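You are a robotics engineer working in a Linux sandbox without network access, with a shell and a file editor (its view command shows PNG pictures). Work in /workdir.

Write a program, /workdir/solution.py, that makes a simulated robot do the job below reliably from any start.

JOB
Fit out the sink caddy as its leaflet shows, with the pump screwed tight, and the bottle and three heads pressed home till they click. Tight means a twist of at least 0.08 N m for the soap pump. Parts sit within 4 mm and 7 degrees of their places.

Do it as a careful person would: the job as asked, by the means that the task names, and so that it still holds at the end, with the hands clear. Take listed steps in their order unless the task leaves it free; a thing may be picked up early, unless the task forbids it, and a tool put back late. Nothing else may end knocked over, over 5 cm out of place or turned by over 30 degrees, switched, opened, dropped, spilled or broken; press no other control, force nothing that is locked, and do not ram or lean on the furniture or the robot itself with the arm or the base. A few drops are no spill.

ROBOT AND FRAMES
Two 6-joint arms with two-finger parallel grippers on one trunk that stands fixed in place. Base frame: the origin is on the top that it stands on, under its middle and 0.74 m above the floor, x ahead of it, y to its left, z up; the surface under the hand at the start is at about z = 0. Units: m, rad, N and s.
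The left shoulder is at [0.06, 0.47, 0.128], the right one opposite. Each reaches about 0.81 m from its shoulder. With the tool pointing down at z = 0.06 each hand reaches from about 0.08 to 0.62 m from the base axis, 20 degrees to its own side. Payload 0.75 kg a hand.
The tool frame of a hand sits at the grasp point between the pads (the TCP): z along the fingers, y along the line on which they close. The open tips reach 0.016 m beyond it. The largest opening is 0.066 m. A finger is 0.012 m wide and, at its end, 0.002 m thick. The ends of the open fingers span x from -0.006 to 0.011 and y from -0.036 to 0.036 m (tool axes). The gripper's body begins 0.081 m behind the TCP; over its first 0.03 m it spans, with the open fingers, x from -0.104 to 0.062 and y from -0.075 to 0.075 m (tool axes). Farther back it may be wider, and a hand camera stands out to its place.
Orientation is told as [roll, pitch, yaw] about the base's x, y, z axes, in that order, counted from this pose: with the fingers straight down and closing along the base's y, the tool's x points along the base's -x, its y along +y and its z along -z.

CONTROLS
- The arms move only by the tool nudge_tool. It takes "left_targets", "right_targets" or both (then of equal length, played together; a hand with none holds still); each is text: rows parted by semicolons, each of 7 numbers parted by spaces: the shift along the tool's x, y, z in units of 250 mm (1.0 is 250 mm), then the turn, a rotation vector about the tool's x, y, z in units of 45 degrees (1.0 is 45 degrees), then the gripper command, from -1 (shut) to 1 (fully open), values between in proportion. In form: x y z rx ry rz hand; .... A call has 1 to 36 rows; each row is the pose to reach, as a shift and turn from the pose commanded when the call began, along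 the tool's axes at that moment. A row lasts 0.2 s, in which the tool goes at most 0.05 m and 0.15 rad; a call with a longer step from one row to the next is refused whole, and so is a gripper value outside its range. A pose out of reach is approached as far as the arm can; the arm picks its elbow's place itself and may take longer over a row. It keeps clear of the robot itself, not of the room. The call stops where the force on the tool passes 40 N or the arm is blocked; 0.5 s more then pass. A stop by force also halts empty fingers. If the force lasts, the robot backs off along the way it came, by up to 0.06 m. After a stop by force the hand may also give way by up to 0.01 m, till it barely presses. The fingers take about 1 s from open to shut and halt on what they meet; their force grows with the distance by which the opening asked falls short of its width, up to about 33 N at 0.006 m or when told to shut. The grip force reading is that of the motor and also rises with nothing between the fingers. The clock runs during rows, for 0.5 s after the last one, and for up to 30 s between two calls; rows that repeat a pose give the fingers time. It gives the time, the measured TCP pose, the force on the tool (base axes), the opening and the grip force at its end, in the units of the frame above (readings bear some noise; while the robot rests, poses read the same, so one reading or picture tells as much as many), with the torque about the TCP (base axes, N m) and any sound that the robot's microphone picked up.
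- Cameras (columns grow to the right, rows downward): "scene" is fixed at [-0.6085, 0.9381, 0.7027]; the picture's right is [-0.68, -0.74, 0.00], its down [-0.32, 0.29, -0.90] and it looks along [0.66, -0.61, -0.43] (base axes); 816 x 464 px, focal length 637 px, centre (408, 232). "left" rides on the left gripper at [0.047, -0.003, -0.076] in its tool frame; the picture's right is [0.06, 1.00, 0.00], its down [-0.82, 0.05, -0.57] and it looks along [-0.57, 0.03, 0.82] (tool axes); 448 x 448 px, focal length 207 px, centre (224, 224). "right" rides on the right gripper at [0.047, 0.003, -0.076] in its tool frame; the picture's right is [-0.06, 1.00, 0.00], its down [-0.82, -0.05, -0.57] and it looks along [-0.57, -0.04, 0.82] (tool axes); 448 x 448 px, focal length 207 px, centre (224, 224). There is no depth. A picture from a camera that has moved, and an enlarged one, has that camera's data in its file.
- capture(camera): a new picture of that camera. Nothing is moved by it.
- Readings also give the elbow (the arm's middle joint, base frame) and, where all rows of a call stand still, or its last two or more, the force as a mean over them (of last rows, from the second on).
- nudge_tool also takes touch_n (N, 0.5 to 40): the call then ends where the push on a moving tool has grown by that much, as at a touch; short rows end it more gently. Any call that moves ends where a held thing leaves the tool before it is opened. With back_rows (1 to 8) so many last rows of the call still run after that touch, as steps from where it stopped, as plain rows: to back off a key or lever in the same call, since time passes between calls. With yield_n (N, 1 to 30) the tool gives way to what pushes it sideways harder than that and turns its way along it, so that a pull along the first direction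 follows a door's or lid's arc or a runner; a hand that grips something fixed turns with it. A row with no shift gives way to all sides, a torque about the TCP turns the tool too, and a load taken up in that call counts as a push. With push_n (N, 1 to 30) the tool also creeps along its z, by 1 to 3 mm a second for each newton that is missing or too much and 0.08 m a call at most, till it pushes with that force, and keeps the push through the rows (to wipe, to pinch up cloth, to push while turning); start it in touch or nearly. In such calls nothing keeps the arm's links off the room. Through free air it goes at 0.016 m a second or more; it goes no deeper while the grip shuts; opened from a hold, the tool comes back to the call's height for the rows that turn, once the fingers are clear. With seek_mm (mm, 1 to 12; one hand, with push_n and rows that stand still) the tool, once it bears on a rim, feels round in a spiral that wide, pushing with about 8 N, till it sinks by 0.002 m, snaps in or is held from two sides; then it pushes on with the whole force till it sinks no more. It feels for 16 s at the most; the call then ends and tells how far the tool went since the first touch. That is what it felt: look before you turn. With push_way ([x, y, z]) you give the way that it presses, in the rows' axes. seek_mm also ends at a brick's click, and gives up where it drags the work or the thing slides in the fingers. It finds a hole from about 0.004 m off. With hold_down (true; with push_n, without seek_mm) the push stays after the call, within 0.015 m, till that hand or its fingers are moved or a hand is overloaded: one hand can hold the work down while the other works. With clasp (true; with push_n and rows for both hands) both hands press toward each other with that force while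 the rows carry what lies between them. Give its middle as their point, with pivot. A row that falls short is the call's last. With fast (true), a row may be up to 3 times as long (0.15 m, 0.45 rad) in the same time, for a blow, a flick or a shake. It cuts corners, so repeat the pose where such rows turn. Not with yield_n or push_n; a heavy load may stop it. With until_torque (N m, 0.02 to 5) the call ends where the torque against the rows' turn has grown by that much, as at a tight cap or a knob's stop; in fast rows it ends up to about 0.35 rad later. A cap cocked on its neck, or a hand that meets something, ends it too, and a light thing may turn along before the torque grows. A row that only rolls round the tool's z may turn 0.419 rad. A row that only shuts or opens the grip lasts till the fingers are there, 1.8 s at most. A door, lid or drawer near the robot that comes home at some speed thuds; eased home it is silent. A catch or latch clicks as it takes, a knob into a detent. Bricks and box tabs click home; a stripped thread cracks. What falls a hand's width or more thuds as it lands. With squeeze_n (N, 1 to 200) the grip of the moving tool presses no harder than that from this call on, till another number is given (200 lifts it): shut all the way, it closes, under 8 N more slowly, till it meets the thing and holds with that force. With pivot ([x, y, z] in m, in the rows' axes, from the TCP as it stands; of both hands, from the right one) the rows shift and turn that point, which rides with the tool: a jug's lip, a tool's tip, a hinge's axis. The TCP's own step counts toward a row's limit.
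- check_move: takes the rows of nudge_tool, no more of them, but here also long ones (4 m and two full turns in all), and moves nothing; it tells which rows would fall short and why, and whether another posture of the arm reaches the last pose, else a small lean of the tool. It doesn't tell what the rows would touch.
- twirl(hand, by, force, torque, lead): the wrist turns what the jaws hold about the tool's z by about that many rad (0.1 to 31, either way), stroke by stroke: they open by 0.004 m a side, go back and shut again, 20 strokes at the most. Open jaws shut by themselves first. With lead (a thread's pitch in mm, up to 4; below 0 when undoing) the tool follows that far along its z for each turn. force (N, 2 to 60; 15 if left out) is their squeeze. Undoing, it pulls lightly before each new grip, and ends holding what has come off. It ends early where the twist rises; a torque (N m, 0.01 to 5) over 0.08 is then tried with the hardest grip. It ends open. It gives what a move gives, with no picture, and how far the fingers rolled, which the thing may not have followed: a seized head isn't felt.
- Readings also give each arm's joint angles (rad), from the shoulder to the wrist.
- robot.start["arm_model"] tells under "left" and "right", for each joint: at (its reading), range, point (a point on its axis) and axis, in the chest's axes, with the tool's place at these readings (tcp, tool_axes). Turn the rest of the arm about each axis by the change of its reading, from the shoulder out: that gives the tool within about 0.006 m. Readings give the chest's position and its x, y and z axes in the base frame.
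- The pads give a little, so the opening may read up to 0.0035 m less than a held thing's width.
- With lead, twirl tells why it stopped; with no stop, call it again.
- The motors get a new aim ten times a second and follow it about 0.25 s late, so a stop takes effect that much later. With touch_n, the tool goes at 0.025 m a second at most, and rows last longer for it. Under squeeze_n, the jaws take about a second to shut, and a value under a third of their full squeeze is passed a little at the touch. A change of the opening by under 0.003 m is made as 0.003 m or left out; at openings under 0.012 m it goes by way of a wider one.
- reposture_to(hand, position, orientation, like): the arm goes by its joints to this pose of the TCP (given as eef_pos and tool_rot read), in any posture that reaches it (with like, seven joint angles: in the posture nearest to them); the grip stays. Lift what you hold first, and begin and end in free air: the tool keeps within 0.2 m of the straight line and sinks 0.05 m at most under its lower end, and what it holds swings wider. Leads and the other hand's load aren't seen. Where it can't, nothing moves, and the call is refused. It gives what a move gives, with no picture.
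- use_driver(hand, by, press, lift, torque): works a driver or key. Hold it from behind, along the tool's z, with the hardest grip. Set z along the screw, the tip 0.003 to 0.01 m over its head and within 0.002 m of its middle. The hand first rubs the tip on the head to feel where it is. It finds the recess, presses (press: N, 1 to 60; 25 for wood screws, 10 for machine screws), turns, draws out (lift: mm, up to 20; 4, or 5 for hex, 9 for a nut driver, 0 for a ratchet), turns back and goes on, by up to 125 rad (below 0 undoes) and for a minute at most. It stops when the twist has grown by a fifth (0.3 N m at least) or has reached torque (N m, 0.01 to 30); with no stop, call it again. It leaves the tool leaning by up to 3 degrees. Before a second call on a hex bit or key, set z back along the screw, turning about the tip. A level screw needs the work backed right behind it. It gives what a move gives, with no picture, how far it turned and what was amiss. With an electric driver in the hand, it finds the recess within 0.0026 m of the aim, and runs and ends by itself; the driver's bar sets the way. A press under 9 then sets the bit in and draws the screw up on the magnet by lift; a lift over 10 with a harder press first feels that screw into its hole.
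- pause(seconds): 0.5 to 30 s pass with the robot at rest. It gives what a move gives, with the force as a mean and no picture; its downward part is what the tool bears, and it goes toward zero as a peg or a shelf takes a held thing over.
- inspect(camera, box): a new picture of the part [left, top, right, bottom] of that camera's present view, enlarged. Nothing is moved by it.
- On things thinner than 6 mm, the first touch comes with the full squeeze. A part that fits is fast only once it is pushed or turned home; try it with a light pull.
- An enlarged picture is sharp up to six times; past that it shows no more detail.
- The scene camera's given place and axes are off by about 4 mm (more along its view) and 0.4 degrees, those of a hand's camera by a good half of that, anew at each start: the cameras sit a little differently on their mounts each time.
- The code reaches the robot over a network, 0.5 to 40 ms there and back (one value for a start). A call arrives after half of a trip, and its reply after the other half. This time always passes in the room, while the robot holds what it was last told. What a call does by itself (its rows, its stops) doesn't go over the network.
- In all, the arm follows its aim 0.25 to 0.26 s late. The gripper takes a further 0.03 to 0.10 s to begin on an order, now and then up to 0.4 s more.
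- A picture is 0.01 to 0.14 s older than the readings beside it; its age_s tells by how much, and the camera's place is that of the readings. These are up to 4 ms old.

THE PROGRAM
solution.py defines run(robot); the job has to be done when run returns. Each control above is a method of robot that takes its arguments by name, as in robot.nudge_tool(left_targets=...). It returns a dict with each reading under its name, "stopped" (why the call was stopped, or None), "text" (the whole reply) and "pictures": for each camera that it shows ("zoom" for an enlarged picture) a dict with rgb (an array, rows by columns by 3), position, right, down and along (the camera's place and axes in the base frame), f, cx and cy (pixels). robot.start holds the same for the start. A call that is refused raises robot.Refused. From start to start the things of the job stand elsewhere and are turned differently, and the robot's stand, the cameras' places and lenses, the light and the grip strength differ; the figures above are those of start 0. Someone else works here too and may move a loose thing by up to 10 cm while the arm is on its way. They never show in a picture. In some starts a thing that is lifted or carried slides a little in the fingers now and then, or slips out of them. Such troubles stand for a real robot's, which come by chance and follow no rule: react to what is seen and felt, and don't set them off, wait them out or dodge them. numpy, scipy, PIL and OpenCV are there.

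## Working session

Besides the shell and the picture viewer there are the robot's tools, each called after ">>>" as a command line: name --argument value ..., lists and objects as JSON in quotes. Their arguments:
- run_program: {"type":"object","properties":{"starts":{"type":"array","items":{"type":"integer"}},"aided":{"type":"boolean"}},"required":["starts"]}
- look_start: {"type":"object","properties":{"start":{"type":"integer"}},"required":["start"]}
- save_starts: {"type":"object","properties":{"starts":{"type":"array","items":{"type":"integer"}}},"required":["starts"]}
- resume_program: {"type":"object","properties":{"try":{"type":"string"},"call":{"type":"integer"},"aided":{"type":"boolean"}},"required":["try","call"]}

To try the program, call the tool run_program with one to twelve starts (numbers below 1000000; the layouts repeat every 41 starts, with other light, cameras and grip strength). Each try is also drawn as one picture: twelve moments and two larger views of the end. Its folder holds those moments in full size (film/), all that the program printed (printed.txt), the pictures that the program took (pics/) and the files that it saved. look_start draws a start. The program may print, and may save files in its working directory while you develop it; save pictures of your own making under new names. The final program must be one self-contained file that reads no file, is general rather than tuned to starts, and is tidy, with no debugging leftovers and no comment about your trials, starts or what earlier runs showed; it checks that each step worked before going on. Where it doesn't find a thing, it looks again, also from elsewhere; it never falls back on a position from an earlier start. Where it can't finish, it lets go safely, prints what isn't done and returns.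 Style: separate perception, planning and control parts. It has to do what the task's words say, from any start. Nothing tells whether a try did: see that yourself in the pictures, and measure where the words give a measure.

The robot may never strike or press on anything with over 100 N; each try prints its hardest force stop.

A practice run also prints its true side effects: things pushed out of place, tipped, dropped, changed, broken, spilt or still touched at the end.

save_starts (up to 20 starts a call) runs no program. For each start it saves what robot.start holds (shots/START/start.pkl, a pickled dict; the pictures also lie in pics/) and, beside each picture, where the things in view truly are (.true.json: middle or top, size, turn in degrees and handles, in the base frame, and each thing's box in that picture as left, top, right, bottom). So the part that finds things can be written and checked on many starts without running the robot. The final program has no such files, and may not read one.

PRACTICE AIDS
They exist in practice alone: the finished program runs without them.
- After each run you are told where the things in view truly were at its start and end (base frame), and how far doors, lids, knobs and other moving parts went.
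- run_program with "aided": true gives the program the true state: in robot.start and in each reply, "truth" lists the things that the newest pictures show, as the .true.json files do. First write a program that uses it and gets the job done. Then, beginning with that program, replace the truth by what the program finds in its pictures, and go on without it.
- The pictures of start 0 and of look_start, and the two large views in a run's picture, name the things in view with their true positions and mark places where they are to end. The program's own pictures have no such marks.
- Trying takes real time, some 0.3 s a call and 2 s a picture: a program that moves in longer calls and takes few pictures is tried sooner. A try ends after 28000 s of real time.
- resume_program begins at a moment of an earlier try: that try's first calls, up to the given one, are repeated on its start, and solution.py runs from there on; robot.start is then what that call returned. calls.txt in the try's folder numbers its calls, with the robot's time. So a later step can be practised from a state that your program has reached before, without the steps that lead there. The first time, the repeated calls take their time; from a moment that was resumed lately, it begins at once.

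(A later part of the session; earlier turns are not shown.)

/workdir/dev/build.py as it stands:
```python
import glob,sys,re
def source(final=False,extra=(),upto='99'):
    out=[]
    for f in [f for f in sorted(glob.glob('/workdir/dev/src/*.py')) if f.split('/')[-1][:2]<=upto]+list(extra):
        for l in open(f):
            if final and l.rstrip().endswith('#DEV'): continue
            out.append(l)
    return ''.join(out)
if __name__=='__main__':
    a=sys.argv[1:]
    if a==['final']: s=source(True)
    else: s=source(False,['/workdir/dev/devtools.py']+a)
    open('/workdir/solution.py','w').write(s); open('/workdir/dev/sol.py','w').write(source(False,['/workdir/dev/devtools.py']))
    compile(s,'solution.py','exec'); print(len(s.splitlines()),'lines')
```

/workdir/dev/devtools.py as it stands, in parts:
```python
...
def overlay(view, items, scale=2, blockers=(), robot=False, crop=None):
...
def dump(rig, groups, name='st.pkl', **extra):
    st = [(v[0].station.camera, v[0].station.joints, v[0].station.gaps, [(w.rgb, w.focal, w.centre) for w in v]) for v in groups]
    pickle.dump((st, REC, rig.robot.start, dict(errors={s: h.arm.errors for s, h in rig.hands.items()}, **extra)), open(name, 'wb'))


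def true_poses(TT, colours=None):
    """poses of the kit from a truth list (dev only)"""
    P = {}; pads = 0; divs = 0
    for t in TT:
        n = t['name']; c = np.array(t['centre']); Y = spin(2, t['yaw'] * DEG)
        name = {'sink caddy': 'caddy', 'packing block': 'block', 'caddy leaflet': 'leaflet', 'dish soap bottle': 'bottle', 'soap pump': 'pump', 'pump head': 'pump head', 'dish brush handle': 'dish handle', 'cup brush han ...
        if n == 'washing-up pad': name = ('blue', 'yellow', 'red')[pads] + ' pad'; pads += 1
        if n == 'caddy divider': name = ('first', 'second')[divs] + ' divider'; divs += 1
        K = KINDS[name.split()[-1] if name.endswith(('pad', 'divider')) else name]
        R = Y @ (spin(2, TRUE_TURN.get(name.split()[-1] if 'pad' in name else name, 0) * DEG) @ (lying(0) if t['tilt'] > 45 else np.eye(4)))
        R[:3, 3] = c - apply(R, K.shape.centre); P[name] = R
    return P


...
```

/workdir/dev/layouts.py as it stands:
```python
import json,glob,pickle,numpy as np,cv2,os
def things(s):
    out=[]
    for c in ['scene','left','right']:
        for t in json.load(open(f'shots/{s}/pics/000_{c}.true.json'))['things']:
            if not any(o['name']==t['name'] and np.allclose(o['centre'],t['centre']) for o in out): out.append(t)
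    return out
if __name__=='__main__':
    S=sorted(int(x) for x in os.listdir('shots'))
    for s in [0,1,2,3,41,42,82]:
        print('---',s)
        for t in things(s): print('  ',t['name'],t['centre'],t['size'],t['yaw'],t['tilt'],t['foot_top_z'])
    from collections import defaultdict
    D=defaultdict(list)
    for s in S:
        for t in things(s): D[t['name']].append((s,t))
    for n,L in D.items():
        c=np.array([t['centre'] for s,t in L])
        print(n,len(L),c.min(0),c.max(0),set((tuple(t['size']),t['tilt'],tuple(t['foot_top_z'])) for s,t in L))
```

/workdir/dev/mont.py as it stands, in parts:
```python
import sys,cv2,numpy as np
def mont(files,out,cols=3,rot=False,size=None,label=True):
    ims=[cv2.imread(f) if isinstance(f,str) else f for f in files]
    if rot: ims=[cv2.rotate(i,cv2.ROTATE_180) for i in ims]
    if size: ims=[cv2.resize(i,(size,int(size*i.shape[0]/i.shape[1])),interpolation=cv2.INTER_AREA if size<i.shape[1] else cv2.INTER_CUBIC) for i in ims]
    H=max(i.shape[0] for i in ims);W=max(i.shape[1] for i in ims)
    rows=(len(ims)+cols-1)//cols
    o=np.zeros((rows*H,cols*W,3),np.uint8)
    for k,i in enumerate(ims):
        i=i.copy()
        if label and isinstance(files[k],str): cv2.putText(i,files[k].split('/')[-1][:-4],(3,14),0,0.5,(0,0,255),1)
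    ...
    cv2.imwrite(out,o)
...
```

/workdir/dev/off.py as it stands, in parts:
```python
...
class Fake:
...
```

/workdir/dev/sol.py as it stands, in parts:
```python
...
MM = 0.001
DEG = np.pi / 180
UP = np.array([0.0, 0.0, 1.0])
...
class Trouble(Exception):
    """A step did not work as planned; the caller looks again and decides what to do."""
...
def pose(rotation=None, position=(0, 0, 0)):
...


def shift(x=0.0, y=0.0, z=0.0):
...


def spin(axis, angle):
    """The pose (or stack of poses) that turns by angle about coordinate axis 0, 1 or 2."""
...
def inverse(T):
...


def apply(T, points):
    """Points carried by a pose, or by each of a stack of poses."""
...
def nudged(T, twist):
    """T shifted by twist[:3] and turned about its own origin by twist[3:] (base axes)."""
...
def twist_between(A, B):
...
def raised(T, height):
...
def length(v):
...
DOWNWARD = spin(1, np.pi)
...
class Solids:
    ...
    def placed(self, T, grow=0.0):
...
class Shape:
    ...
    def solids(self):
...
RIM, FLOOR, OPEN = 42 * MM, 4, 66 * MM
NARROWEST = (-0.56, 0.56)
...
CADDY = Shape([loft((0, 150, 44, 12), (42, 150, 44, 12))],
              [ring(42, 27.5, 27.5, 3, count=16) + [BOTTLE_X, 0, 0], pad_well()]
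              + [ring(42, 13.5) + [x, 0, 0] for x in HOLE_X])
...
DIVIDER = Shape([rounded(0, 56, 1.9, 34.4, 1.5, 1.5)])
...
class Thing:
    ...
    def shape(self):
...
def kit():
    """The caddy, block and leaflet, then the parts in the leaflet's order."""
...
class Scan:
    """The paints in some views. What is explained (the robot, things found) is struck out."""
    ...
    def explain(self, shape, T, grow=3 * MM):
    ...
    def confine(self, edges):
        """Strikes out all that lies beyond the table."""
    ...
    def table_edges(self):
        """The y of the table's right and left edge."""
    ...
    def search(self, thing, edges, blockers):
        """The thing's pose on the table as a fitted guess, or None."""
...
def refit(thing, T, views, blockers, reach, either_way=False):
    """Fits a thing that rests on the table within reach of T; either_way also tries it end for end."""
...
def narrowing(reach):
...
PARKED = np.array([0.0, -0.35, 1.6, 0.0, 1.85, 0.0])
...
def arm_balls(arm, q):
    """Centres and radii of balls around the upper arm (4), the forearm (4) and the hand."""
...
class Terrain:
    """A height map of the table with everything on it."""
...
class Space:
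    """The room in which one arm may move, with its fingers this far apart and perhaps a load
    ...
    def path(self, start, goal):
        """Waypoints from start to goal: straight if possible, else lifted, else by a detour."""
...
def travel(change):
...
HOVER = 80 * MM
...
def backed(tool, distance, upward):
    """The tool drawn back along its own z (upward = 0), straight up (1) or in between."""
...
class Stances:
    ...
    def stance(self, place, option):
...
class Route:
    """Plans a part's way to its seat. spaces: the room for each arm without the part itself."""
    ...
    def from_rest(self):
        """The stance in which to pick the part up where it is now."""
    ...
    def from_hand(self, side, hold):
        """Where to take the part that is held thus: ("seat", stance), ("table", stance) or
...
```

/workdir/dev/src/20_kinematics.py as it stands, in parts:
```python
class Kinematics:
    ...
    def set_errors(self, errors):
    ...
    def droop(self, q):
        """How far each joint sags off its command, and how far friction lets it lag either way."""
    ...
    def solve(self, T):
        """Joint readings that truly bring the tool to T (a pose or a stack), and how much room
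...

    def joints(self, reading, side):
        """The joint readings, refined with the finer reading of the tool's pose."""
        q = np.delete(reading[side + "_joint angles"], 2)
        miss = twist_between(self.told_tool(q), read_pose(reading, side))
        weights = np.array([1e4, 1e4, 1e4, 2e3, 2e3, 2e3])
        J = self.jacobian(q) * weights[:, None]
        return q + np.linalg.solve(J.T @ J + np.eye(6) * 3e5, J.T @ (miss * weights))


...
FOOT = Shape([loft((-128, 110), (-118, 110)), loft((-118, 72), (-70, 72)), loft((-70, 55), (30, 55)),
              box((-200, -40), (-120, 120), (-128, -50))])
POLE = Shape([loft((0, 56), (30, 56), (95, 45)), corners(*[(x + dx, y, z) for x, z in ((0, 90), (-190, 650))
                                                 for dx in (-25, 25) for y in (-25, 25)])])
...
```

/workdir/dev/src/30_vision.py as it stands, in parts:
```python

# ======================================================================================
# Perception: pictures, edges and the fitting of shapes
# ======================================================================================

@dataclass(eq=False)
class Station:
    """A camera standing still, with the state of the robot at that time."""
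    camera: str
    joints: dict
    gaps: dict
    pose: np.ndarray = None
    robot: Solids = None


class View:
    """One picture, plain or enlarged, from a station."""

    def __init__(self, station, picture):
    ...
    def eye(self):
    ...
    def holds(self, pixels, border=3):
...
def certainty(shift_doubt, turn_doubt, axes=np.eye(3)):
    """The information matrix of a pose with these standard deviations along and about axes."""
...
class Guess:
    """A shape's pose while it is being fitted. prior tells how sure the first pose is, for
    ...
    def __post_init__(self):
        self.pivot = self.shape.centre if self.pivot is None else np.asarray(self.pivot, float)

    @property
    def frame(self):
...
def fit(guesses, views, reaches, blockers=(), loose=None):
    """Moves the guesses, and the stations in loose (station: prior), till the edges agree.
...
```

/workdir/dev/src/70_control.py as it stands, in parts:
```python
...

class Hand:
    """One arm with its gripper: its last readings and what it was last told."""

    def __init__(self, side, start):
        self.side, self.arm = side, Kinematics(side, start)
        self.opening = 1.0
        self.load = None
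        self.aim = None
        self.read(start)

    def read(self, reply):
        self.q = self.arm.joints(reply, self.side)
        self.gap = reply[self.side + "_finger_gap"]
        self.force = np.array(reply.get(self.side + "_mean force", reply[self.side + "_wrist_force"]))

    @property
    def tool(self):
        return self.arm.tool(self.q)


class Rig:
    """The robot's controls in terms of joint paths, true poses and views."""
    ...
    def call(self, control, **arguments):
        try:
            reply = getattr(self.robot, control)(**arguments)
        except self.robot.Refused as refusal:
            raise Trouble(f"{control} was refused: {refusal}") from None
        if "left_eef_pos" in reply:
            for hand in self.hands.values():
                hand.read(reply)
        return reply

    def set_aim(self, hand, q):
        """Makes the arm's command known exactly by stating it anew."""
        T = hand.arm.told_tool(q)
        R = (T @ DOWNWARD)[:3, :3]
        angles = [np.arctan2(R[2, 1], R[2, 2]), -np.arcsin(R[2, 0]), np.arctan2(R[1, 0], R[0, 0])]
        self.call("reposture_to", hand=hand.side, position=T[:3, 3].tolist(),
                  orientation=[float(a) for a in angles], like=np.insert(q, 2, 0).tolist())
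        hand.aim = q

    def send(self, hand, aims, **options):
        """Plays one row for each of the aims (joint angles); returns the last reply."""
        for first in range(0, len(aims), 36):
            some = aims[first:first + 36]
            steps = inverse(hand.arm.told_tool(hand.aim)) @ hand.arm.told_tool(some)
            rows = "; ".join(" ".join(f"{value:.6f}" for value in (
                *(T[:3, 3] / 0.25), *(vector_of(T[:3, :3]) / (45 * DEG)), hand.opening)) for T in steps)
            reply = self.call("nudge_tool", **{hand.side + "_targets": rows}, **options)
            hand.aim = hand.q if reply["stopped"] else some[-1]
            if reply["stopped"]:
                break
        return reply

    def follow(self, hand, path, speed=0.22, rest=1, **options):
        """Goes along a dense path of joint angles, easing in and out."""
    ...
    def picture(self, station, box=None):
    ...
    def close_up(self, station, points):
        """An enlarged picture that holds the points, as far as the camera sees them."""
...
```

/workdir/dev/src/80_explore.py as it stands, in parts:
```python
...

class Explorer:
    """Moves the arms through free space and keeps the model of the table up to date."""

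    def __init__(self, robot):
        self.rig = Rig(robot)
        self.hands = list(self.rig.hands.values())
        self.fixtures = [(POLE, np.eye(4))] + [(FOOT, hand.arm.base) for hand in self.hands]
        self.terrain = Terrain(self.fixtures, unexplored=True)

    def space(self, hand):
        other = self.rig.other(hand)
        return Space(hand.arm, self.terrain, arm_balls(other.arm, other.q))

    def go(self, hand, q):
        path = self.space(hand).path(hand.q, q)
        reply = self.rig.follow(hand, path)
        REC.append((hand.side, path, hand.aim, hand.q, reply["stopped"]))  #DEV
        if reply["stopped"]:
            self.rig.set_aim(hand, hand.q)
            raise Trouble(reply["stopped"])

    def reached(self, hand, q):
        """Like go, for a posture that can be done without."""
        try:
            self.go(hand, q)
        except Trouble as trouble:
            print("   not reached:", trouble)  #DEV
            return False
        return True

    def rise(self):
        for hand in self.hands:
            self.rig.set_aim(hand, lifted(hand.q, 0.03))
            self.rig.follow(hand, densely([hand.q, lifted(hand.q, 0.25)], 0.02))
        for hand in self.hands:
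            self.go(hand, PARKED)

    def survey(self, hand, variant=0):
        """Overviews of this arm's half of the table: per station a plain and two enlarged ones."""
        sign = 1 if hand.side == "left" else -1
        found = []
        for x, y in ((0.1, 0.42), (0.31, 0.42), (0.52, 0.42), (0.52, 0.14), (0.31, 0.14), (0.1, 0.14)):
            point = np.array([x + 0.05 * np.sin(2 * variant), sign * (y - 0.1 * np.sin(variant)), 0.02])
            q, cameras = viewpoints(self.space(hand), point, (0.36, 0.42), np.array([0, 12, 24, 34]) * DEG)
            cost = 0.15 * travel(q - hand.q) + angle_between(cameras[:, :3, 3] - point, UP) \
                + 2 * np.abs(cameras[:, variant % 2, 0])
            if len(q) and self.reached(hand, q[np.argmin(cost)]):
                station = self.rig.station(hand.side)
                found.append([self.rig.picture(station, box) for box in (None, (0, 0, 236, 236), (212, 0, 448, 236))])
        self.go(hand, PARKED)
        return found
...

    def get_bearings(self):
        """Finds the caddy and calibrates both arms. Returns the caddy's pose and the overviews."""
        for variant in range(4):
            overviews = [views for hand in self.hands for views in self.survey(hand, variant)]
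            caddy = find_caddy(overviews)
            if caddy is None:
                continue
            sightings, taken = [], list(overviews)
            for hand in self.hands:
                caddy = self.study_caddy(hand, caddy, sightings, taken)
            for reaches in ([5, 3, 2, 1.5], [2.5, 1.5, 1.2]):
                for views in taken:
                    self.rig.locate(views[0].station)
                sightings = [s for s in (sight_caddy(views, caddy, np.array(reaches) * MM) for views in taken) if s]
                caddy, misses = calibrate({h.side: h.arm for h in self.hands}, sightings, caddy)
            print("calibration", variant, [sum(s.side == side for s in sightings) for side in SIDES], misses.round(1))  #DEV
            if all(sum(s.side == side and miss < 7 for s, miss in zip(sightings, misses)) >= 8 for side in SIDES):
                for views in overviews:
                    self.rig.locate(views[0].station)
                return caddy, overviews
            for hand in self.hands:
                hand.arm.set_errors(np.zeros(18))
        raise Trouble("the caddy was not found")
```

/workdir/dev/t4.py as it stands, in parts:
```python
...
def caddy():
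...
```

```bash
cd /workdir; python3 - <<'E'
p='dev/src/70_control.py'; s=open(p).read()
s=s.replace('''        self.load = None
        self.aim = None
''','''        self.load = None
        self.aim = None
        self.adrift = False
''')
s=s.replace('''class Hand:
    """One arm with its gripper: its last readings and what it was last told."""
''','''@dataclass
class Load:
    """A part in a hand: the hold by which it was taken and its pose in the tool frame."""
    part: Thing
    hold: Hold
    pose: np.ndarray
    gap: float


class Hand:
    """One arm with its gripper: its last readings and what it was last told (aim, as joint
    angles). adrift means that the robot has changed that command by itself."""
''')
s=s.replace('''        hand.aim = q

    def send(self, hand, aims, **options):
        """Plays one row for each of the aims (joint angles); returns the last reply."""
''','''        hand.aim, hand.adrift = q, False

    def send(self, hand, aims, **options):
        """Plays one row for each of the aims (joint angles); returns the last reply."""
''')
s=s.replace('''            hand.aim = hand.q if reply["stopped"] else some[-1]
            if reply["stopped"]:
                break
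        return reply
''','''            if reply["stopped"]:
                hand.aim, hand.adrift = hand.q, True
                raise Trouble(reply["stopped"])
            hand.aim = some[-1]
        return reply

    def grip(self, hand, gap, squeeze=200):
        hand.opening = 2 * gap / OPEN - 1
        self.send(hand, hand.aim[None], squeeze_n=squeeze)

    def slide(self, hand, T, speed=0.08):
        """Takes the tool straight to T."""
        start = hand.tool
        twist = twist_between(start, T)
        shares = np.linspace(0, 1, int(length(twist[:3]) / (4 * MM) + length(twist[3:]) / 0.03) + 2)
        self.follow(hand, hand.arm.reach(np.array([nudged(start, share * twist) for share in shares]), hand.q), speed)

    def ease(self, hand, T, rounds=1, tolerance=0.6 * MM):
        """Corrects the command by the joints' misses, allowing for their friction, till the
        tool is at T. Returns the tool's miss."""
        q = hand.arm.reach(T[None], hand.q)[0]
        sag, lag = hand.arm.droop(q)
        for _ in range(rounds):
            distance = length(hand.tool[:3, 3] - T[:3, 3])
            miss = q - hand.q
            if distance < tolerance and np.abs(miss).max() < 0.012:
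                break
            leaning = np.clip((hand.aim - hand.q + sag) / lag, -1, 1)
            change = (np.abs(miss) > DEADBAND) * (miss + 0.8 * lag * (np.sign(miss) - leaning))
            self.send(hand, np.linspace(hand.aim, hand.aim + change, int(distance / (6 * MM) + np.abs(miss).max() / 0.05) + 3)[1:])
        return hand.tool[:3, 3] - T[:3, 3]
''')
s=s.replace('''# ======================================================================================

@dataclass
class Load''','''# ======================================================================================

DEADBAND = np.array([0.8, 0.8, 1, 2, 2, 4]) * 1e-3


@dataclass
class Load''')
open(p,'w').write(s)
p='dev/src/20_kinematics.py'; s=open(p).read()
s=s.replace('''    def joints(self, reading''','''    def reach(self, poses, near=None):
        """Joint readings for a stack of poses that are to be passed in turn, starting from near."""
        q, room = self.solve(poses)
        if room.min() < -0.03 or np.abs(np.diff(q, axis=0, prepend=q[:1] if near is None else near[None])).max() > 0.6:
            raise Trouble("a pose is out of the arm's reach")
        return q

    def joints(self, reading''')
open(p,'w').write(s)

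p='dev/src/80_explore.py'; s=open(p).read()
a=s.index('class Explorer'); b=s.index('    def reached(')
s=s[:a]+'''class Explorer:
    """Moves the arms through free space and keeps the model of the table up to date."""

    def __init__(self, robot):
        self.rig = Rig(robot)
        self.hands = list(self.rig.hands.values())
        self.things = kit()
        self.caddy = self.things["caddy"]
        self.edges = NARROWEST
        self.remap(unexplored=True)

    def present(self, *without):
        return [thing for thing in self.things.values() if thing.pose is not None and thing not in without]

    def blockers(self, *without):
        return [thing.shape.solids.placed(thing.pose, 0.7 * MM) for thing in self.present(*without)]

    def remap(self, *without, unexplored=False):
        fixtures = [(POLE, np.eye(4))] + [(FOOT, hand.arm.base) for hand in self.hands]
        self.terrain = Terrain(fixtures + [(t.shape, t.pose) for t in self.present(*without)], self.edges, unexplored)

    def put(self, thing, T):
        """Notes a thing's new pose; what stands in it goes along."""
        for rider in self.present():
            if rider.rider_of is thing:
                self.put(rider, T @ inverse(thing.pose) @ rider.pose)
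        thing.pose = T

    def space(self, hand):
        other = self.rig.other(hand)
        load = hand.load and (hand.load.part.shape, hand.load.pose)
        return Space(hand.arm, self.terrain, arm_balls(other.arm, other.q), max(hand.gap, 0), load)

    def go(self, hand, q):
        if hand.adrift:
            self.rig.set_aim(hand, hand.q - hand.arm.droop(hand.q)[0])
        if travel(q - hand.q) > 0.03:
            self.rig.follow(hand, self.space(hand).path(hand.q, q))

    def go_to(self, hand, T):
        self.go(hand, hand.arm.reach(T[None])[0])

'''+s[b:]
s=s.replace('''    def get_bearings(self):''','''    def overviews(self, variant):
        return [views for hand in self.hands for views in self.survey(hand, variant)]

    def get_bearings(self):''').replace("overviews = [views for hand in self.hands for views in self.survey(hand, variant)]\n            caddy","overviews = self.overviews(variant)\n            caddy")
s=s.replace('''Returns the caddy's pose and the overviews."""''','''Returns the overviews."""''').replace("                return caddy, overviews\n","                self.caddy.pose = caddy\n                return overviews\n")
s+='''
    def take_stock(self, overviews):
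        """Finds everything that lies about in these overviews."""
        views = [view for group in overviews for view in group[1:]]
        scan = Scan(views)
        self.edges = scan.table_edges()
        scan.confine(self.edges)
        scan.explain(CADDY, self.caddy.pose)
        for name in SEARCH_ORDER:
            thing = self.things[name]
            guess = scan.search(thing, self.edges, self.blockers(thing))
            if guess:
                thing.pose = guess.pose
                scan.explain(thing.shape, thing.pose)
            if name == "block":
                for divider, x in (("first divider", 0), ("second divider", -45 * MM)):
                    self.things[divider].pose, self.things[divider].rider_of = thing.pose @ shift(x, 0, 4 * MM), thing
                    scan.explain(DIVIDER, self.things[divider].pose)
        self.remap()
'''
s=s.replace('''# ======================================================================================

class Explorer''','''# ======================================================================================

SEARCH_ORDER = ("leaflet", "block", "bottle", "blue pad", "yellow pad", "red pad", "cup head", "cup handle",
                "dish head", "pump", "dish handle", "pump head")


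class Explorer''')
open(p,'w').write(s)
E
cat > dev/src/85_skills.py <<'E'


# ======================================================================================
# Control: picking up, setting down and fitting
# ======================================================================================

class Fitter(Explorer):
    """The skills of the job. Each raises Trouble when what it sees or feels is not as planned."""

    def views_of(self, hand, *placed):
        """An enlarged picture of each of the (shape, pose) pairs."""
        station = self.rig.station(hand.side)
        return [self.rig.close_up(station, apply(T, shape.centre + 1.15 * (shape.points - shape.centre))) for shape, T in placed]

    def check(self, guess, name, views, least=0.4):
        SHOW(name, guess, views, self)  #DEV
        if guess.support < least:
            raise Trouble(f"the {name} is not where it was expected")

    def look_at(self, hand, thing, reach):
        """Refines the pose of a thing that rests on the table or stands in another."""
        views = self.views_of(hand, (thing.shape, thing.pose))
        if thing.rider_of:
            guess = Guess(thing.shape, thing.pose, certainty((1.5 * MM, 1.5 * MM, 0.5 * MM), (1.5 * DEG, 1.5 * DEG, 1 * DEG)),
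                          thing.shape.centre * [1, 1, 0.3])
            fit([guess], views, narrowing(reach), self.blockers(thing))
        else:
            guess = refit(thing, thing.pose, views, self.blockers(thing), reach)
        self.check(guess, thing.name, views)
        self.put(thing, guess.pose)

    def look_at_load(self, hand, shift_doubt, turn_doubt):
        """Refines the pose of the part in the hand; it can only slide and turn between the pads."""
        load, tool = hand.load, hand.tool
        views = self.views_of(hand, (load.part.shape, tool @ load.pose))
        prior = certainty((shift_doubt, 0.5 * MM, shift_doubt), (1.5 * DEG, turn_doubt, 1.5 * DEG), tool[:3, :3])
        guess = Guess(load.part.shape, tool @ load.pose, prior, apply(inverse(load.pose), 10 * MM * UP))
        fit([guess], views, narrowing(2 * shift_doubt + guess.shape.radius * turn_doubt), self.blockers())
        self.check(guess, load.part.name + " in the hand", views)
        load.pose = inverse(tool) @ guess.pose

    def pick(self, part, stance):
        hand = self.rig.hands[stance.side]
        self.go(self.rig.other(hand), PARKED)
        self.put(part, stance.place)
        self.remap()
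        self.go_to(hand, backed(stance.tool, HOVER, stance.upward))
        if part.rider_of:
            self.look_at(hand, part.rider_of, 6 * MM)
        self.look_at(hand, part, 6 * MM)
        self.rig.slide(hand, backed(part.pose @ stance.hold.tool, 30 * MM, stance.upward))
        self.look_at(hand, part, 3 * MM)
        self.rig.grip(hand, stance.hold.gap)
        tool = part.pose @ stance.hold.tool
        for distance, rounds in ((18 * MM, 2), (4 * MM, 1), (0, 2)):
            miss = self.rig.ease(hand, backed(tool, distance, stance.upward), rounds)
        self.rig.grip(hand, 0, part.kind.squeeze)
        print("   pick miss", miss * 1e3, "after", (hand.tool - tool)[:3, 3] * 1e3, "gap", hand.gap)  #DEV
        held = inverse(hand.tool) @ part.pose
        held[1, 3] -= apply(held, apply(stance.hold.tool, 10 * MM * UP))[1]
        hand.load = Load(part, stance.hold, held, hand.gap)
        lift = 25 * MM + 20 * MM * bool(part.rider_of)
        part.pose = part.rider_of = None
        self.remap()
        self.look_at_load(hand, 1 * MM, 2 * DEG)
        self.rig.slide(hand, raised(hand.tool, lift))
        self.look_at_load(hand, 1 * MM, 3 * DEG)

    def tool_for(self, hand, place):
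        return place @ inverse(hand.load.pose)

    def let_go(self, hand, stance, carrier):
        """Opens the hand and draws it back; the part stays on the carrier (None for the table)."""
        part = hand.load.part
        part.pose, part.rider_of = hand.tool @ hand.load.pose, carrier
        hand.load = None
        self.rig.grip(hand, stance.hold.gap)
        self.rig.slide(hand, backed(hand.tool, HOVER, stance.upward))
        self.rig.grip(hand, OPEN)
        self.remap()

    def set_down(self, hand, stance):
        part = hand.load.part
        self.go_to(hand, self.tool_for(hand, raised(stance.place, 25 * MM)))
        self.look_at_load(hand, 1.5 * MM, 3 * DEG)
        for height, rounds in ((6 * MM, 1), (2 * MM, 2), (-1.5 * MM, 1)):
            miss = self.rig.ease(hand, self.tool_for(hand, raised(stance.place, height)), rounds)
        print("   set down miss", miss * 1e3)  #DEV
        self.let_go(hand, stance, None)
        part.pose = stance.place
        self.look_at(hand, part, 6 * MM)

    def seat_of(self, part):
        seat = part.parent.pose @ part.seat
        if part.name == "pump head":
            seat[:3, :3] = self.caddy.pose[:3, :3]
        return seat

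    def offer(self, hand, stance):
        """Brings the held part to just over its seat; returns its pose when seated."""
        part = hand.load.part
        variant = inverse(self.seat_of(part)) @ stance.place
        place = lambda height: self.seat_of(part) @ shift(z=height) @ variant
        self.go_to(hand, self.tool_for(hand, place(part.entry + 25 * MM)))
        self.look_at(hand, self.caddy, 5 * MM)
        if part.parent is not self.caddy:
            self.look_at(hand, part.parent, 5 * MM)
        self.look_at_load(hand, 1.5 * MM, 3 * DEG)
        for height, rounds in ((8 * MM, 1), (3 * MM, 3)):
            miss = self.rig.ease(hand, self.tool_for(hand, place(part.entry + height)), rounds)
        print("   offer miss", miss * 1e3)  #DEV
        return place(0)

    def insert(self, hand, stance):
        part = hand.load.part
        place = self.offer(hand, stance)
        SNAP(self, hand, "offer")  #DEV
        height = part.entry + 3 * MM
        while height > -8 * MM:
            height -= 3 * MM if height > part.entry - 8 * MM or height < 6 * MM else min(12 * MM, height - 3 * MM)
            miss = self.rig.ease(hand, self.tool_for(hand, raised(place, height)))
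            print("   at", round(height * 1e3, 1), "miss", miss * 1e3, "force", hand.force, "gap", hand.gap)  #DEV
            if miss[2] > 3.5 * MM:
                break
        SNAP(self, hand, "down")  #DEV
        return height + miss[2]

    def route(self, part, shunned):
        self.remap(part)
        spaces = {hand.side: Space(hand.arm, self.terrain, arm_balls(self.rig.other(hand).arm, PARKED)) for hand in self.hands}
        return Route(spaces, part, self.seat_of(part), shunned)
E
cat >> dev/devtools.py <<'E'


SHOTS = [0]


def SHOW(name, guess, views, ex):
    SHOTS[0] += 1; d = twist_between(guess.first, guess.frame)
    print('  [%d] %s sup %.2f seen %.0f moved %s mm %s deg' % (SHOTS[0], name, guess.support, guess.seen * 1e3, (d[:3] * 1e3).round(1), (d[3:] / DEG).round(1)))
    os.makedirs('see', exist_ok=True)
    for k, v in enumerate(views): cv2.imwrite('see/%03d%s.jpg' % (SHOTS[0], 'abcdefgh'[k] if k else ''), overlay(v, [(guess.shape, guess.pose)], 2))


def SNAP(ex, hand, tag):
    SHOTS[0] += 1; os.makedirs('see', exist_ok=True); print('  [%d] snap %s' % (SHOTS[0], tag))
    p = apply(hand.tool, 0.03 * UP) + 0.07 * np.vstack([np.eye(3), -np.eye(3)])
    cv2.imwrite('see/%03d.jpg' % SHOTS[0], np.vstack([cv2.resize(ex.rig.close_up(ex.rig.station('scene'), p).rgb[..., ::-1], (788, 448)), np.pad(ex.rig.picture(ex.rig.station(hand.side)).rgb[..., ::-1], ((0, 0), (0, 340), (0, 0)))]))


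class Counted:
    def __init__(s, robot, n=0, start=None):
        s.robot = robot; s.start = start or robot.start; s.Refused = robot.Refused; s.n = n; s.last = robot.start

    def __getattr__(s, name):
        def f(**kw):
            s.n += 1; r = getattr(s.robot, name)(**kw)
            if 'left_eef_pos' in r: s.last = r
            snd = [l for l in r['text'].splitlines() if 'sound' in l.lower() or 'heard' in l.lower()]
            if snd or r['stopped']: print('   call', s.n, name, snd, r['stopped'])
            return r
        return f


def checkpoint(ex, tag):
    R = ex.rig.robot; hold_id = lambda l: [h.tool.tolist() for h in l.part.kind.holds].index(l.hold.tool.tolist())
    S = dict(n=R.n, start=R.start, edges=ex.edges, things={n: (t.pose, t.rider_of and t.rider_of.name) for n, t in ex.things.items()},
             hands={h.side: (h.arm.errors, h.q, h.gap, h.aim, h.opening, h.adrift, h.load and (h.load.part.name, hold_id(h.load), h.load.pose, h.load.gap)) for h in ex.hands})
    pickle.dump(S, open('cp_%d.pkl' % R.n, 'wb')); print('CHECKPOINT', tag, R.n, 't', R.last['t'], 'cpu %.0f' % time.process_time())


def restore(robot, cls):
    """dev/resume.txt holds the checkpoint file to go on from"""
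    if robot.start['t'] < 1: return cls(Counted(robot)), False
    S = pickle.load(open('/workdir/' + open('/workdir/dev/resume.txt').read().strip(), 'rb')); ex = cls(Counted(robot, S['n'], S['start'])); ex.edges = S['edges']
    for n, (T, r) in S['things'].items(): ex.things[n].pose = T; ex.things[n].rider_of = r and ex.things[r]
    for h in ex.hands:
        e, h.q, h.gap, h.aim, h.opening, h.adrift, l = S['hands'][h.side]; h.arm.set_errors(e)
        h.load = l and Load(ex.things[l[0]], ex.things[l[0]].kind.holds[l[1]], l[2], l[3])
    ex.remap(); return ex, True
E
python3 - <<'E'
p='/workdir/dev/src/30_vision.py'; s=open(p).read()
s=s.replace("np.asarray(self.pivot, float)\n","np.asarray(self.pivot, float)\n        self.first = self.frame  #DEV\n")
open(p,'w').write(s)
E
cat > dev/x5.py <<'E'


def run(robot):
    cv2.setNumThreads(1); ex, resumed = restore(robot, Fitter)
    if not resumed:
        ex.rise(); ov = ex.get_bearings(); ex.take_stock(ov); dump(ex.rig, ov, caddy=ex.caddy.pose); checkpoint(ex, 'stock')
    for part in list(ex.things.values())[3:6]:
        if part.rider_of is part.parent: continue
        print('==', part.name)
        while True:
            hand = next((h for h in ex.hands if h.load), None)
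            if hand is None:
                st = ex.route(part, {}).from_rest(); ex.pick(part, st); hand = ex.rig.hands[st.side]; checkpoint(ex, 'picked')
            what, st = ex.route(part, {}).from_hand(hand.side, hand.load.hold)
            if what == 'table': ex.set_down(hand, st); continue
            h = ex.insert(hand, st); print('height', h * 1e3); checkpoint(ex, 'down')
            ex.let_go(hand, st, part.parent); ex.look_at(hand, part, 4 * MM); print('rel', (inverse(ex.seat_of(part)) @ part.pose)[:3, 3] * 1e3)
            checkpoint(ex, part.name); break
    print(ex.rig.robot.last['text'])
E
python3 dev/build.py dev/x5.py
```

```text
1991 lines
```

>>> run_program --starts '[0]'

```text
start 0: the program crashed; ended at 274 s after 205 calls; force stops 0; side effects: none; picture: runs/018_start0/film.png
truly, at the start (base frame, m): sink caddy middle [0.373, 0.043, 0.021], turned -85.0 degrees; caddy divider middle [0.391, 0.422, 0.032], turned -98.0 degrees; caddy divider middle [0.385, 0.378, 0.032], turned -98.0 degrees; washing-up pad middle [0.208, 0.243, 0.013], turned -88.0 degrees; washing-up pad middle [0.08, 0.143, 0.013], turned -88.0 degrees; washing-up pad middle [0.239, 0.026, 0.013], turned 166.0 degrees; dish brush handle middle [0.36, -0.154, 0.054], turned -66.0 degrees; cup brush handle middle [0.287, -0.175, 0.064], turned -64.0 degrees; dish soap bottle middle [0.212, 0.497, 0.027], turned 81.0 degrees; soap pump middle [0.276, 0.289, 0.017], turned -80.0 degrees; pump head middle [0.106, 0.269, 0.011], turned 79.0 degrees; dish brush head middle [0.368, -0.226, 0.022], turned -173.0 degrees; cup brush head middle [0.237, -0.346, 0.02], turned -19.0 degrees; caddy leaflet middle [0.559, 0.087, 0.133], turned -88.0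 degrees; packing block middle [0.385, 0.378, 0.034], turned -98.0 degrees
truly, at the end (base frame, m): sink caddy middle [0.373, 0.043, 0.021], turned -85.0 degrees; caddy divider middle [0.374, 0.047, 0.038], turned -85.0 degrees; caddy divider middle [0.37, 0.082, 0.038], turned -85.0 degrees; washing-up pad middle [0.208, 0.243, 0.013], turned -88.0 degrees; washing-up pad middle [0.08, 0.143, 0.013], turned -88.0 degrees; washing-up pad middle [0.239, 0.026, 0.013], turned 166.0 degrees; dish brush handle middle [0.36, -0.154, 0.054], turned -66.0 degrees; cup brush handle middle [0.287, -0.175, 0.064], turned -64.0 degrees; dish soap bottle middle [0.349, 0.154, 0.067], turned -175.0 degrees; soap pump middle [0.276, 0.289, 0.017], turned -80.0 degrees; pump head middle [0.106, 0.269, 0.011], turned 79.0 degrees; dish brush head middle [0.368, -0.226, 0.022], turned -173.0 degrees; cup brush head middle [0.237, -0.346, 0.02], turned -19.0 degrees; caddy leaflet middle [0.559, 0.087, 0.133], turned -88.0 degrees; packing block middle [0.385, 0.379, 0.034], turned -98.0 degrees
.4 -0.2  0. ] mm [ 0. -0.  0.] deg
  [17] second divider in the hand sup 1.00 seen 144 moved [-0.1  0.   0.2] mm [ 0.1 -0.1 -0.1] deg
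   offer miss [-0.31 -0.31 -3.29]
  [18] snap offer
   at 38.0 miss [ 0.29 -1.14  0.86] force [ 3.6 -4.  -0.6] gap 0.0029
   at 35.0 miss [-0.08 -0.04  2.58] force [ 3.3 -4.6  0.2] gap 0.0029
   at 32.0 miss [-0.09  0.59  4.83] force [-0.8  0.   7.1] gap 0.0029
  [19] snap down
height 36.83211747125769
CHECKPOINT down 169 t 233.8 cpu 23
  [20] second divider sup 0.77 seen 142 moved [ 1.6 -0.4  0. ] mm [ 0.4  0.7 -0.1] deg
rel [ 0.28  1.77 36.86]
CHECKPOINT second divider 173 t 238.5 cpu 23
== bottle
   route bottle seat 0.69
  [21] bottle sup 1.00 seen 482 moved [ 0.2 -0.6  0. ] mm [-0.   0.   0.4] deg
  [22] bottle sup 1.00 seen 406 moved [0.  0.3 0. ] mm [-0.   0.  -0.1] deg
   pick miss [-0.44 -1.12  0.5 ] after [-0.45 -0.92  0.58] gap 0.0532
  [23] bottle in the hand sup 0.99 seen 292 moved [0.2 0.8 1. ] mm [ 0.5  0.3 -0.1] deg
  [24] bottle in the hand sup 0.98 seen 292 moved [ 0.  -0.1 -0. ] mm [-0. -0.  0.] deg
CHECKPOINT picked 187 t 255.8 cpu 23
   route bottle seat 0.5
  [25] caddy sup 0.46 seen 497 moved [-0.7 -0.5 -0. ] mm [ 0.   0.  -2.2] deg
  [26] bottle in the hand sup 0.97 seen 292 moved [ 0.1  0.  -0. ] mm [ 0.  -0.1  0.2] deg
   offer miss [-0.71  0.37 -1.62]
  [27] snap offer
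   at 38.0 miss [0.11 0.44 2.68] force [-1.7  2.2 -1.3] gap 0.0532
   at 35.0 miss [ 1.15 -1.12  2.99] force [ 0.3 -0.3  1.4] gap 0.0532
   at 32.0 miss [ 0.68 -1.19  5.69] force [-6.7  5.5 13.5] gap 0.0532
  [28] snap down
height 37.69468037695555
CHECKPOINT down 201 t 269.7 cpu 24
  [29] bottle sup 0.34 seen 482 moved [ 3.4 -0.8  0.5] mm [ 0.7 -2.3  0.1] deg
Traceback (most recent call last):
  File "solution.py", line 1989, in run
    ex.let_go(hand, st, part.parent); ex.look_at(hand, part, 4 * MM); print('rel', (inverse(ex.seat_of(part)) @ part.pose)[:3, 3] * 1e3)
                                      ~~~~~~~~~~^^^^^^^^^^^^^^^^^^^^
  File "solution.py", line 1764, in look_at
    self.check(guess, thing.name, views)
    ~~~~~~~~~~^^^^^^^^^^^^^^^^^^^^^^^^^^
  File "solution.py", line 1753, in check
    raise Trouble(f"the {name} is not where it was expected")
<run_path>.Trouble: the bottle is not where it was expected
```

```bash
cd /workdir; head -42 runs/018_start0/printed.txt; cd runs/018_start0/see; python3 /workdir/dev/mont.py 002.jpg 004.jpg 006.jpg 007.jpg 021.jpg 023.jpg 025.jpg 029.jpg 010.jpg -c 3 -s 448
```

```text
calibration 0 [14, 13] [ 2.8  1.8  7.7  1.5  1.1  5.5  1.2  3.9  1.3  3.8  2.   4.4  2.   1.8  4.   1.4  1.8  2.4  2.3  1.6  3.5  2.8  2.2  4.2 13.1  1.5  1.7]
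CHECKPOINT stock 104 t 161.3 cpu 21
== first divider
   route first divider seat 0.25
  [1] block sup 0.85 seen 682 moved [-0.1  0.5 -0. ] mm [ 0.  -0.   0.1] deg
  [2] first divider sup 1.00 seen 142 moved [0.  0.1 0.1] mm [-0.1  0.1  0. ] deg
  [3] first divider sup 1.00 seen 142 moved [-0.3  0.   0. ] mm [ 0.   0.1 -0.1] deg
   pick miss [ 0.07  1.03 -1.73] after [-0.19  1.41 -0.92] gap 0.0029
  [4] first divider in the hand sup 1.00 seen 134 moved [ 0.2 -0.1  0.2] mm [ 0.1  0.1 -0.1] deg
  [5] first divider in the hand sup 1.00 seen 124 moved [ 0.1 -0.1 -0.1] mm [ 0.4  0.1 -0.3] deg
CHECKPOINT picked 119 t 187.1 cpu 22
   route first divider seat 0.25
  [6] caddy sup 0.99 seen 1414 moved [-0.3  0.3  0. ] mm [ 0.  -0.  -0.1] deg
  [7] first divider in the hand sup 0.98 seen 130 moved [ 0.  0. -0.] mm [ 0.1 -0.  -0.2] deg
   offer miss [-0.31  0.79 -2.29]
  [8] snap offer
   at 38.0 miss [ 0.57 -0.63  0.84] force [-0.4  0.   0.9] gap 0.0029
   at 35.0 miss [ 0.14  0.28 -0.17] force [ 0.8 -0.8  0.5] gap 0.0029
   at 32.0 miss [-0.11  0.23 -0.23] force [ 1.  -1.3  1.4] gap 0.0029
   at 29.0 miss [-0.25 -0.19 -1.46] force [-1.  -1.   0.2] gap 0.0029
   at 17.0 miss [ 0.19  0.13 -0.08] force [ 0.5 -0.9  0.9] gap 0.0029
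   at 5.0 miss [ 0.2  -0.06  1.21] force [0.9 0.5 7.4] gap 0.0029
   at 2.0 miss [ 0.46 -0.55  4.12] force [-0.9  1.3 16.2] gap 0.0029
  [9] snap down
height 6.122312984989337
CHECKPOINT down 137 t 202.7 cpu 22
  [10] first divider sup 1.00 seen 142 moved [-0.1  0.4  0.1] mm [-0.3  0.   0.1] deg
rel [0.41 0.39 6.2 ]
CHECKPOINT first divider 141 t 207.6 cpu 22
== second divider
   route second divider seat 0.27
  [11] block sup 0.83 seen 774 moved [ 0.2  0.9 -0. ] mm [0.  0.  0.1] deg
  [12] second divider sup 1.00 seen 140 moved [ 0.  -0.1  0.1] mm [ 0.1  0.1 -0.2] deg
  [13] second divider sup 1.00 seen 142 moved [-0.1  0.1  0.1] mm [-0.   0.2 -0.1] deg
   pick miss [-0.02  0.26 -0.22] after [ 0.01  0.79 -1.13] gap 0.0029
  [14] second divider in the hand sup 1.00 seen 140 moved [ 0.1 -0.   0.2] mm [ 0.1  0.3 -0.1] deg
  [15] second divider in the hand sup 1.00 seen 138 moved [ 0.1 -0.1 -0.1] mm [ 0.1 -0.2 -0.1] deg
CHECKPOINT picked 155 t 222.4 cpu 23
   route second divider seat 0.27
  [16] caddy sup 0.98 seen 1542 moved [ 0.4 -0.2  0. ] mm [ 0. -0.  0.] deg
  [17] second divider in the hand sup 1.00 seen 144 moved [-0.1  0.   0.2] mm [ 0.1 -0.1 -0.1] deg
   offer miss [-0.31 -0.31 -3.29]
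```

View /workdir/dev/m.png

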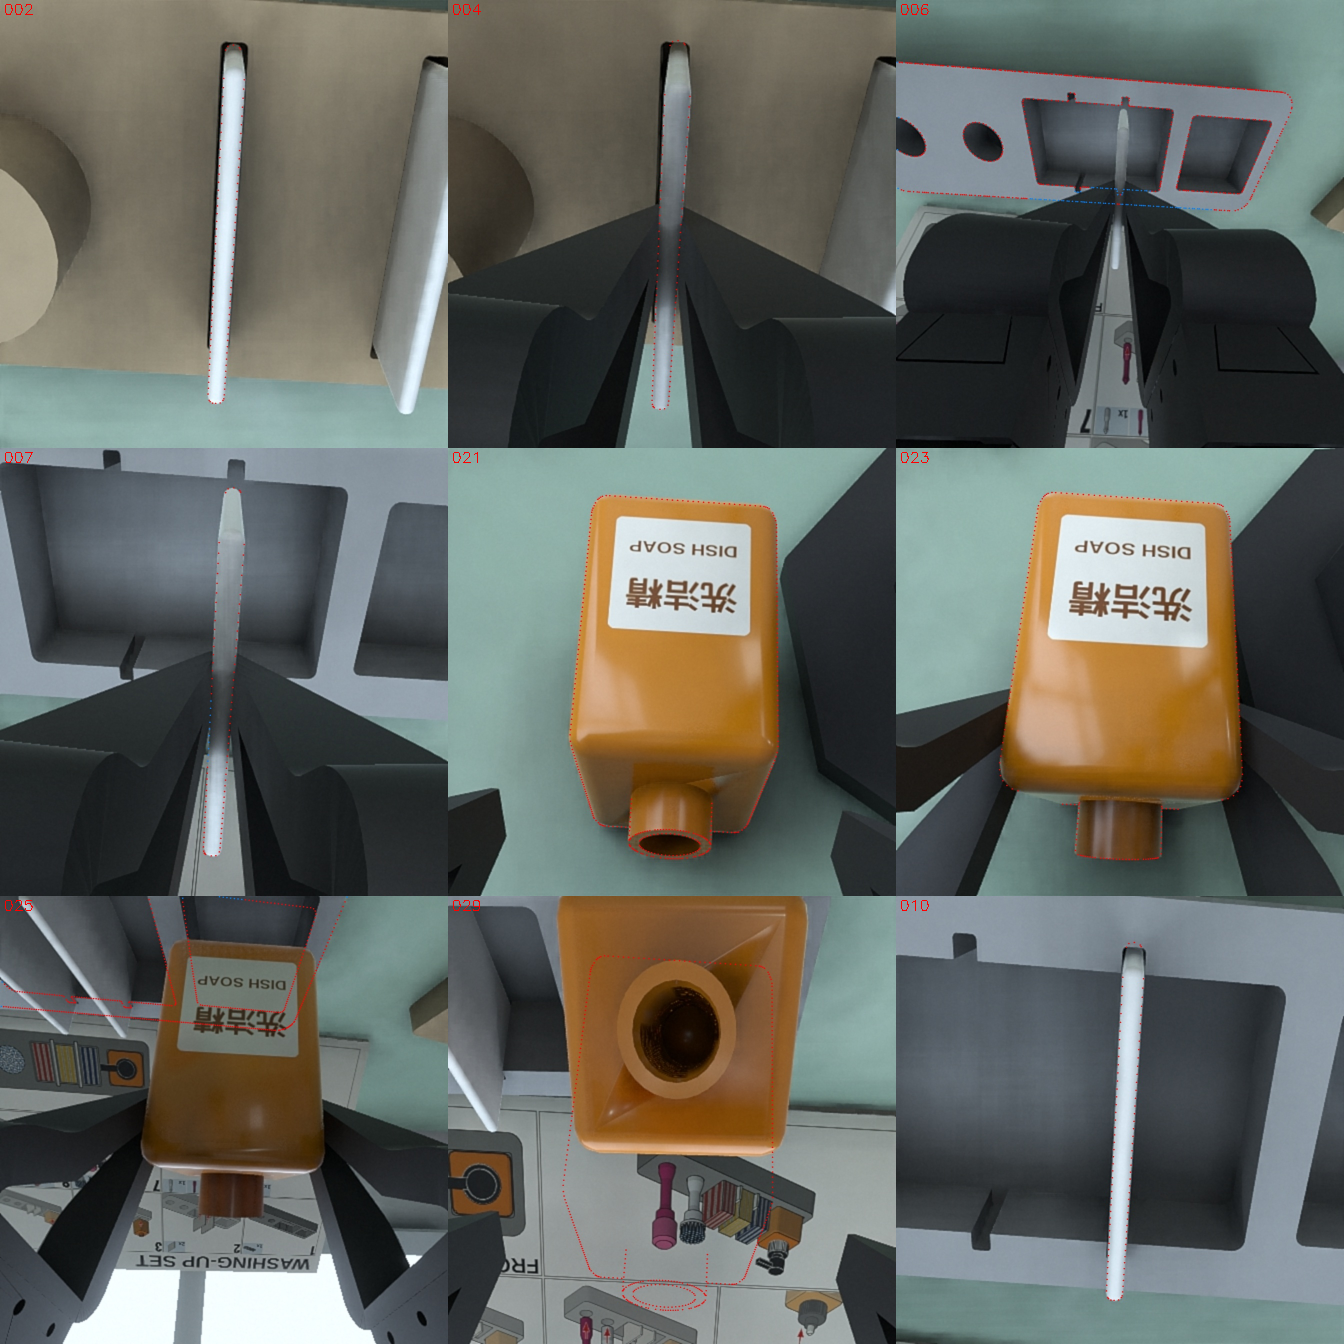

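```bash
cd /workdir
cat > dev/x6.py <<'E'


def run(robot):
    cv2.setNumThreads(1); ex, resumed = restore(robot, Fitter); rig = ex.rig; h = ex.hands[0]; out = []
    for T in (shift(0.3, -0.02, 0.25) @ DOWNWARD, shift(0.25, 0.25, 0.2) @ spin(2, -0.5) @ spin(1, 0.6) @ DOWNWARD):
        ex.go_to(h, T)
        for j in (0, 1, 2, 4):
            line = []
            for d in [12, 12] + [1] * 8 + [2] * 4 + [4] * 3 + [8] * 2 + [-4] * 10 + [-1] * 8 + [-2] * 4 + [-8] * 2:
                q0 = h.q; e = np.eye(6)[j] * d * 1e-3
                rig.send(h, np.array([h.aim + e / 2, h.aim + e])); line.append((d, (h.q - q0)[j] * 1e3, (h.aim - h.q)[j] * 1e3))
            print('joint', j, 'sag,lag', [round(x[j] * 1e3, 1) for x in h.arm.droop(h.q)]); print(' '.join('%d:%.1f(%.1f)' % l for l in line))
E
python3 dev/build.py dev/x6.py; echo runs/018_start0/cp_104.pkl > dev/resume.txt; tail -3 runs/018_start0/calls.txt | cut -c1-200
```

```text
1984 lines
203 273.1 s nudge_tool
204 273.8 s nudge_tool
205 273.8 s inspect
```

>>> resume_program --try "018_start0" --call 104

```text
start 0: the program crashed; ended at 161 s after 0 calls; force stops 0; side effects: none; picture: runs/019_start0/film.png
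truly, at the start (base frame, m): sink caddy middle [0.373, 0.043, 0.021], turned -85.0 degrees; caddy divider middle [0.391, 0.422, 0.032], turned -98.0 degrees; caddy divider middle [0.385, 0.378, 0.032], turned -98.0 degrees; washing-up pad middle [0.208, 0.243, 0.013], turned -88.0 degrees; washing-up pad middle [0.08, 0.143, 0.013], turned -88.0 degrees; washing-up pad middle [0.239, 0.026, 0.013], turned 166.0 degrees; dish brush handle middle [0.36, -0.154, 0.054], turned -66.0 degrees; cup brush handle middle [0.287, -0.175, 0.064], turned -64.0 degrees; dish soap bottle middle [0.212, 0.497, 0.027], turned 81.0 degrees; soap pump middle [0.276, 0.289, 0.017], turned -80.0 degrees; pump head middle [0.106, 0.269, 0.011], turned 79.0 degrees; dish brush head middle [0.368, -0.226, 0.022], turned -173.0 degrees; cup brush head middle [0.237, -0.346, 0.02], turned -19.0 degrees; caddy leaflet middle [0.559, 0.087, 0.133], turned -88.0 degrees; packing block middle [0.385, 0.378, 0.034], turned -98.0 degrees
truly, at the end (base frame, m): sink caddy middle [0.373, 0.043, 0.021], turned -85.0 degrees; caddy divider middle [0.391, 0.422, 0.032], turned -98.0 degrees; caddy divider middle [0.385, 0.378, 0.032], turned -98.0 degrees; washing-up pad middle [0.208, 0.243, 0.013], turned -88.0 degrees; washing-up pad middle [0.08, 0.143, 0.013], turned -88.0 degrees; washing-up pad middle [0.239, 0.026, 0.013], turned 166.0 degrees; dish brush handle middle [0.36, -0.154, 0.054], turned -66.0 degrees; cup brush handle middle [0.287, -0.175, 0.064], turned -64.0 degrees; dish soap bottle middle [0.212, 0.497, 0.027], turned 81.0 degrees; soap pump middle [0.276, 0.289, 0.017], turned -80.0 degrees; pump head middle [0.106, 0.269, 0.011], turned 79.0 degrees; dish brush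 head middle [0.368, -0.226, 0.022], turned -173.0 degrees; cup brush head middle [0.237, -0.346, 0.02], turned -19.0 degrees; packing block middle [0.385, 0.378, 0.034], turned -98.0 degrees
Traceback (most recent call last):
  File "solution.py", line 1978, in run
    ex.go_to(h, T)
    ~~~~~~~~^^^^^^
  File "solution.py", line 1631, in go_to
    self.go(hand, hand.arm.reach(T[None])[0])
                  ~~~~~~~~~~~~~~^^^^^^^^^
  File "solution.py", line 544, in reach
    raise Trouble("a pose is out of the arm's reach")
<run_path>.Trouble: a pose is out of the arm's reach
```

```bash
cd /workdir; sed -i 's/shift(0.3, -0.02, 0.25) @ DOWNWARD/shift(0.32, 0.06, 0.12) @ spin(2, -0.8) @ DOWNWARD/; s/shift(0.25, 0.25, 0.2) @ spin(2, -0.5) @ spin(1, 0.6)/shift(0.28, 0.2, 0.15) @ spin(2, -0.9) @ spin(1, -0.6)/' dev/x6.py; python3 dev/build.py dev/x6.py; cd dev; python3 - <<'E'
from off import *
a=Rig(Fake(pickle.load(open('../shots/0/start.pkl','rb')))).hands['left'].arm
print(a.solve(np.array([shift(0.32, 0.06, 0.12) @ spin(2, -0.8) @ DOWNWARD,shift(0.28, 0.2, 0.15) @ spin(2, -0.9) @ spin(1, -0.6)@DOWNWARD])))
E
```

```text
1984 lines
(array([[ 1.01,  0.47,  1.26, -0.  ,  1.41,  0.21],
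       [ 0.88, -0.33,  2.3 ,  0.02,  0.57, -0.03]]), array([0.75, 0.31]))
```

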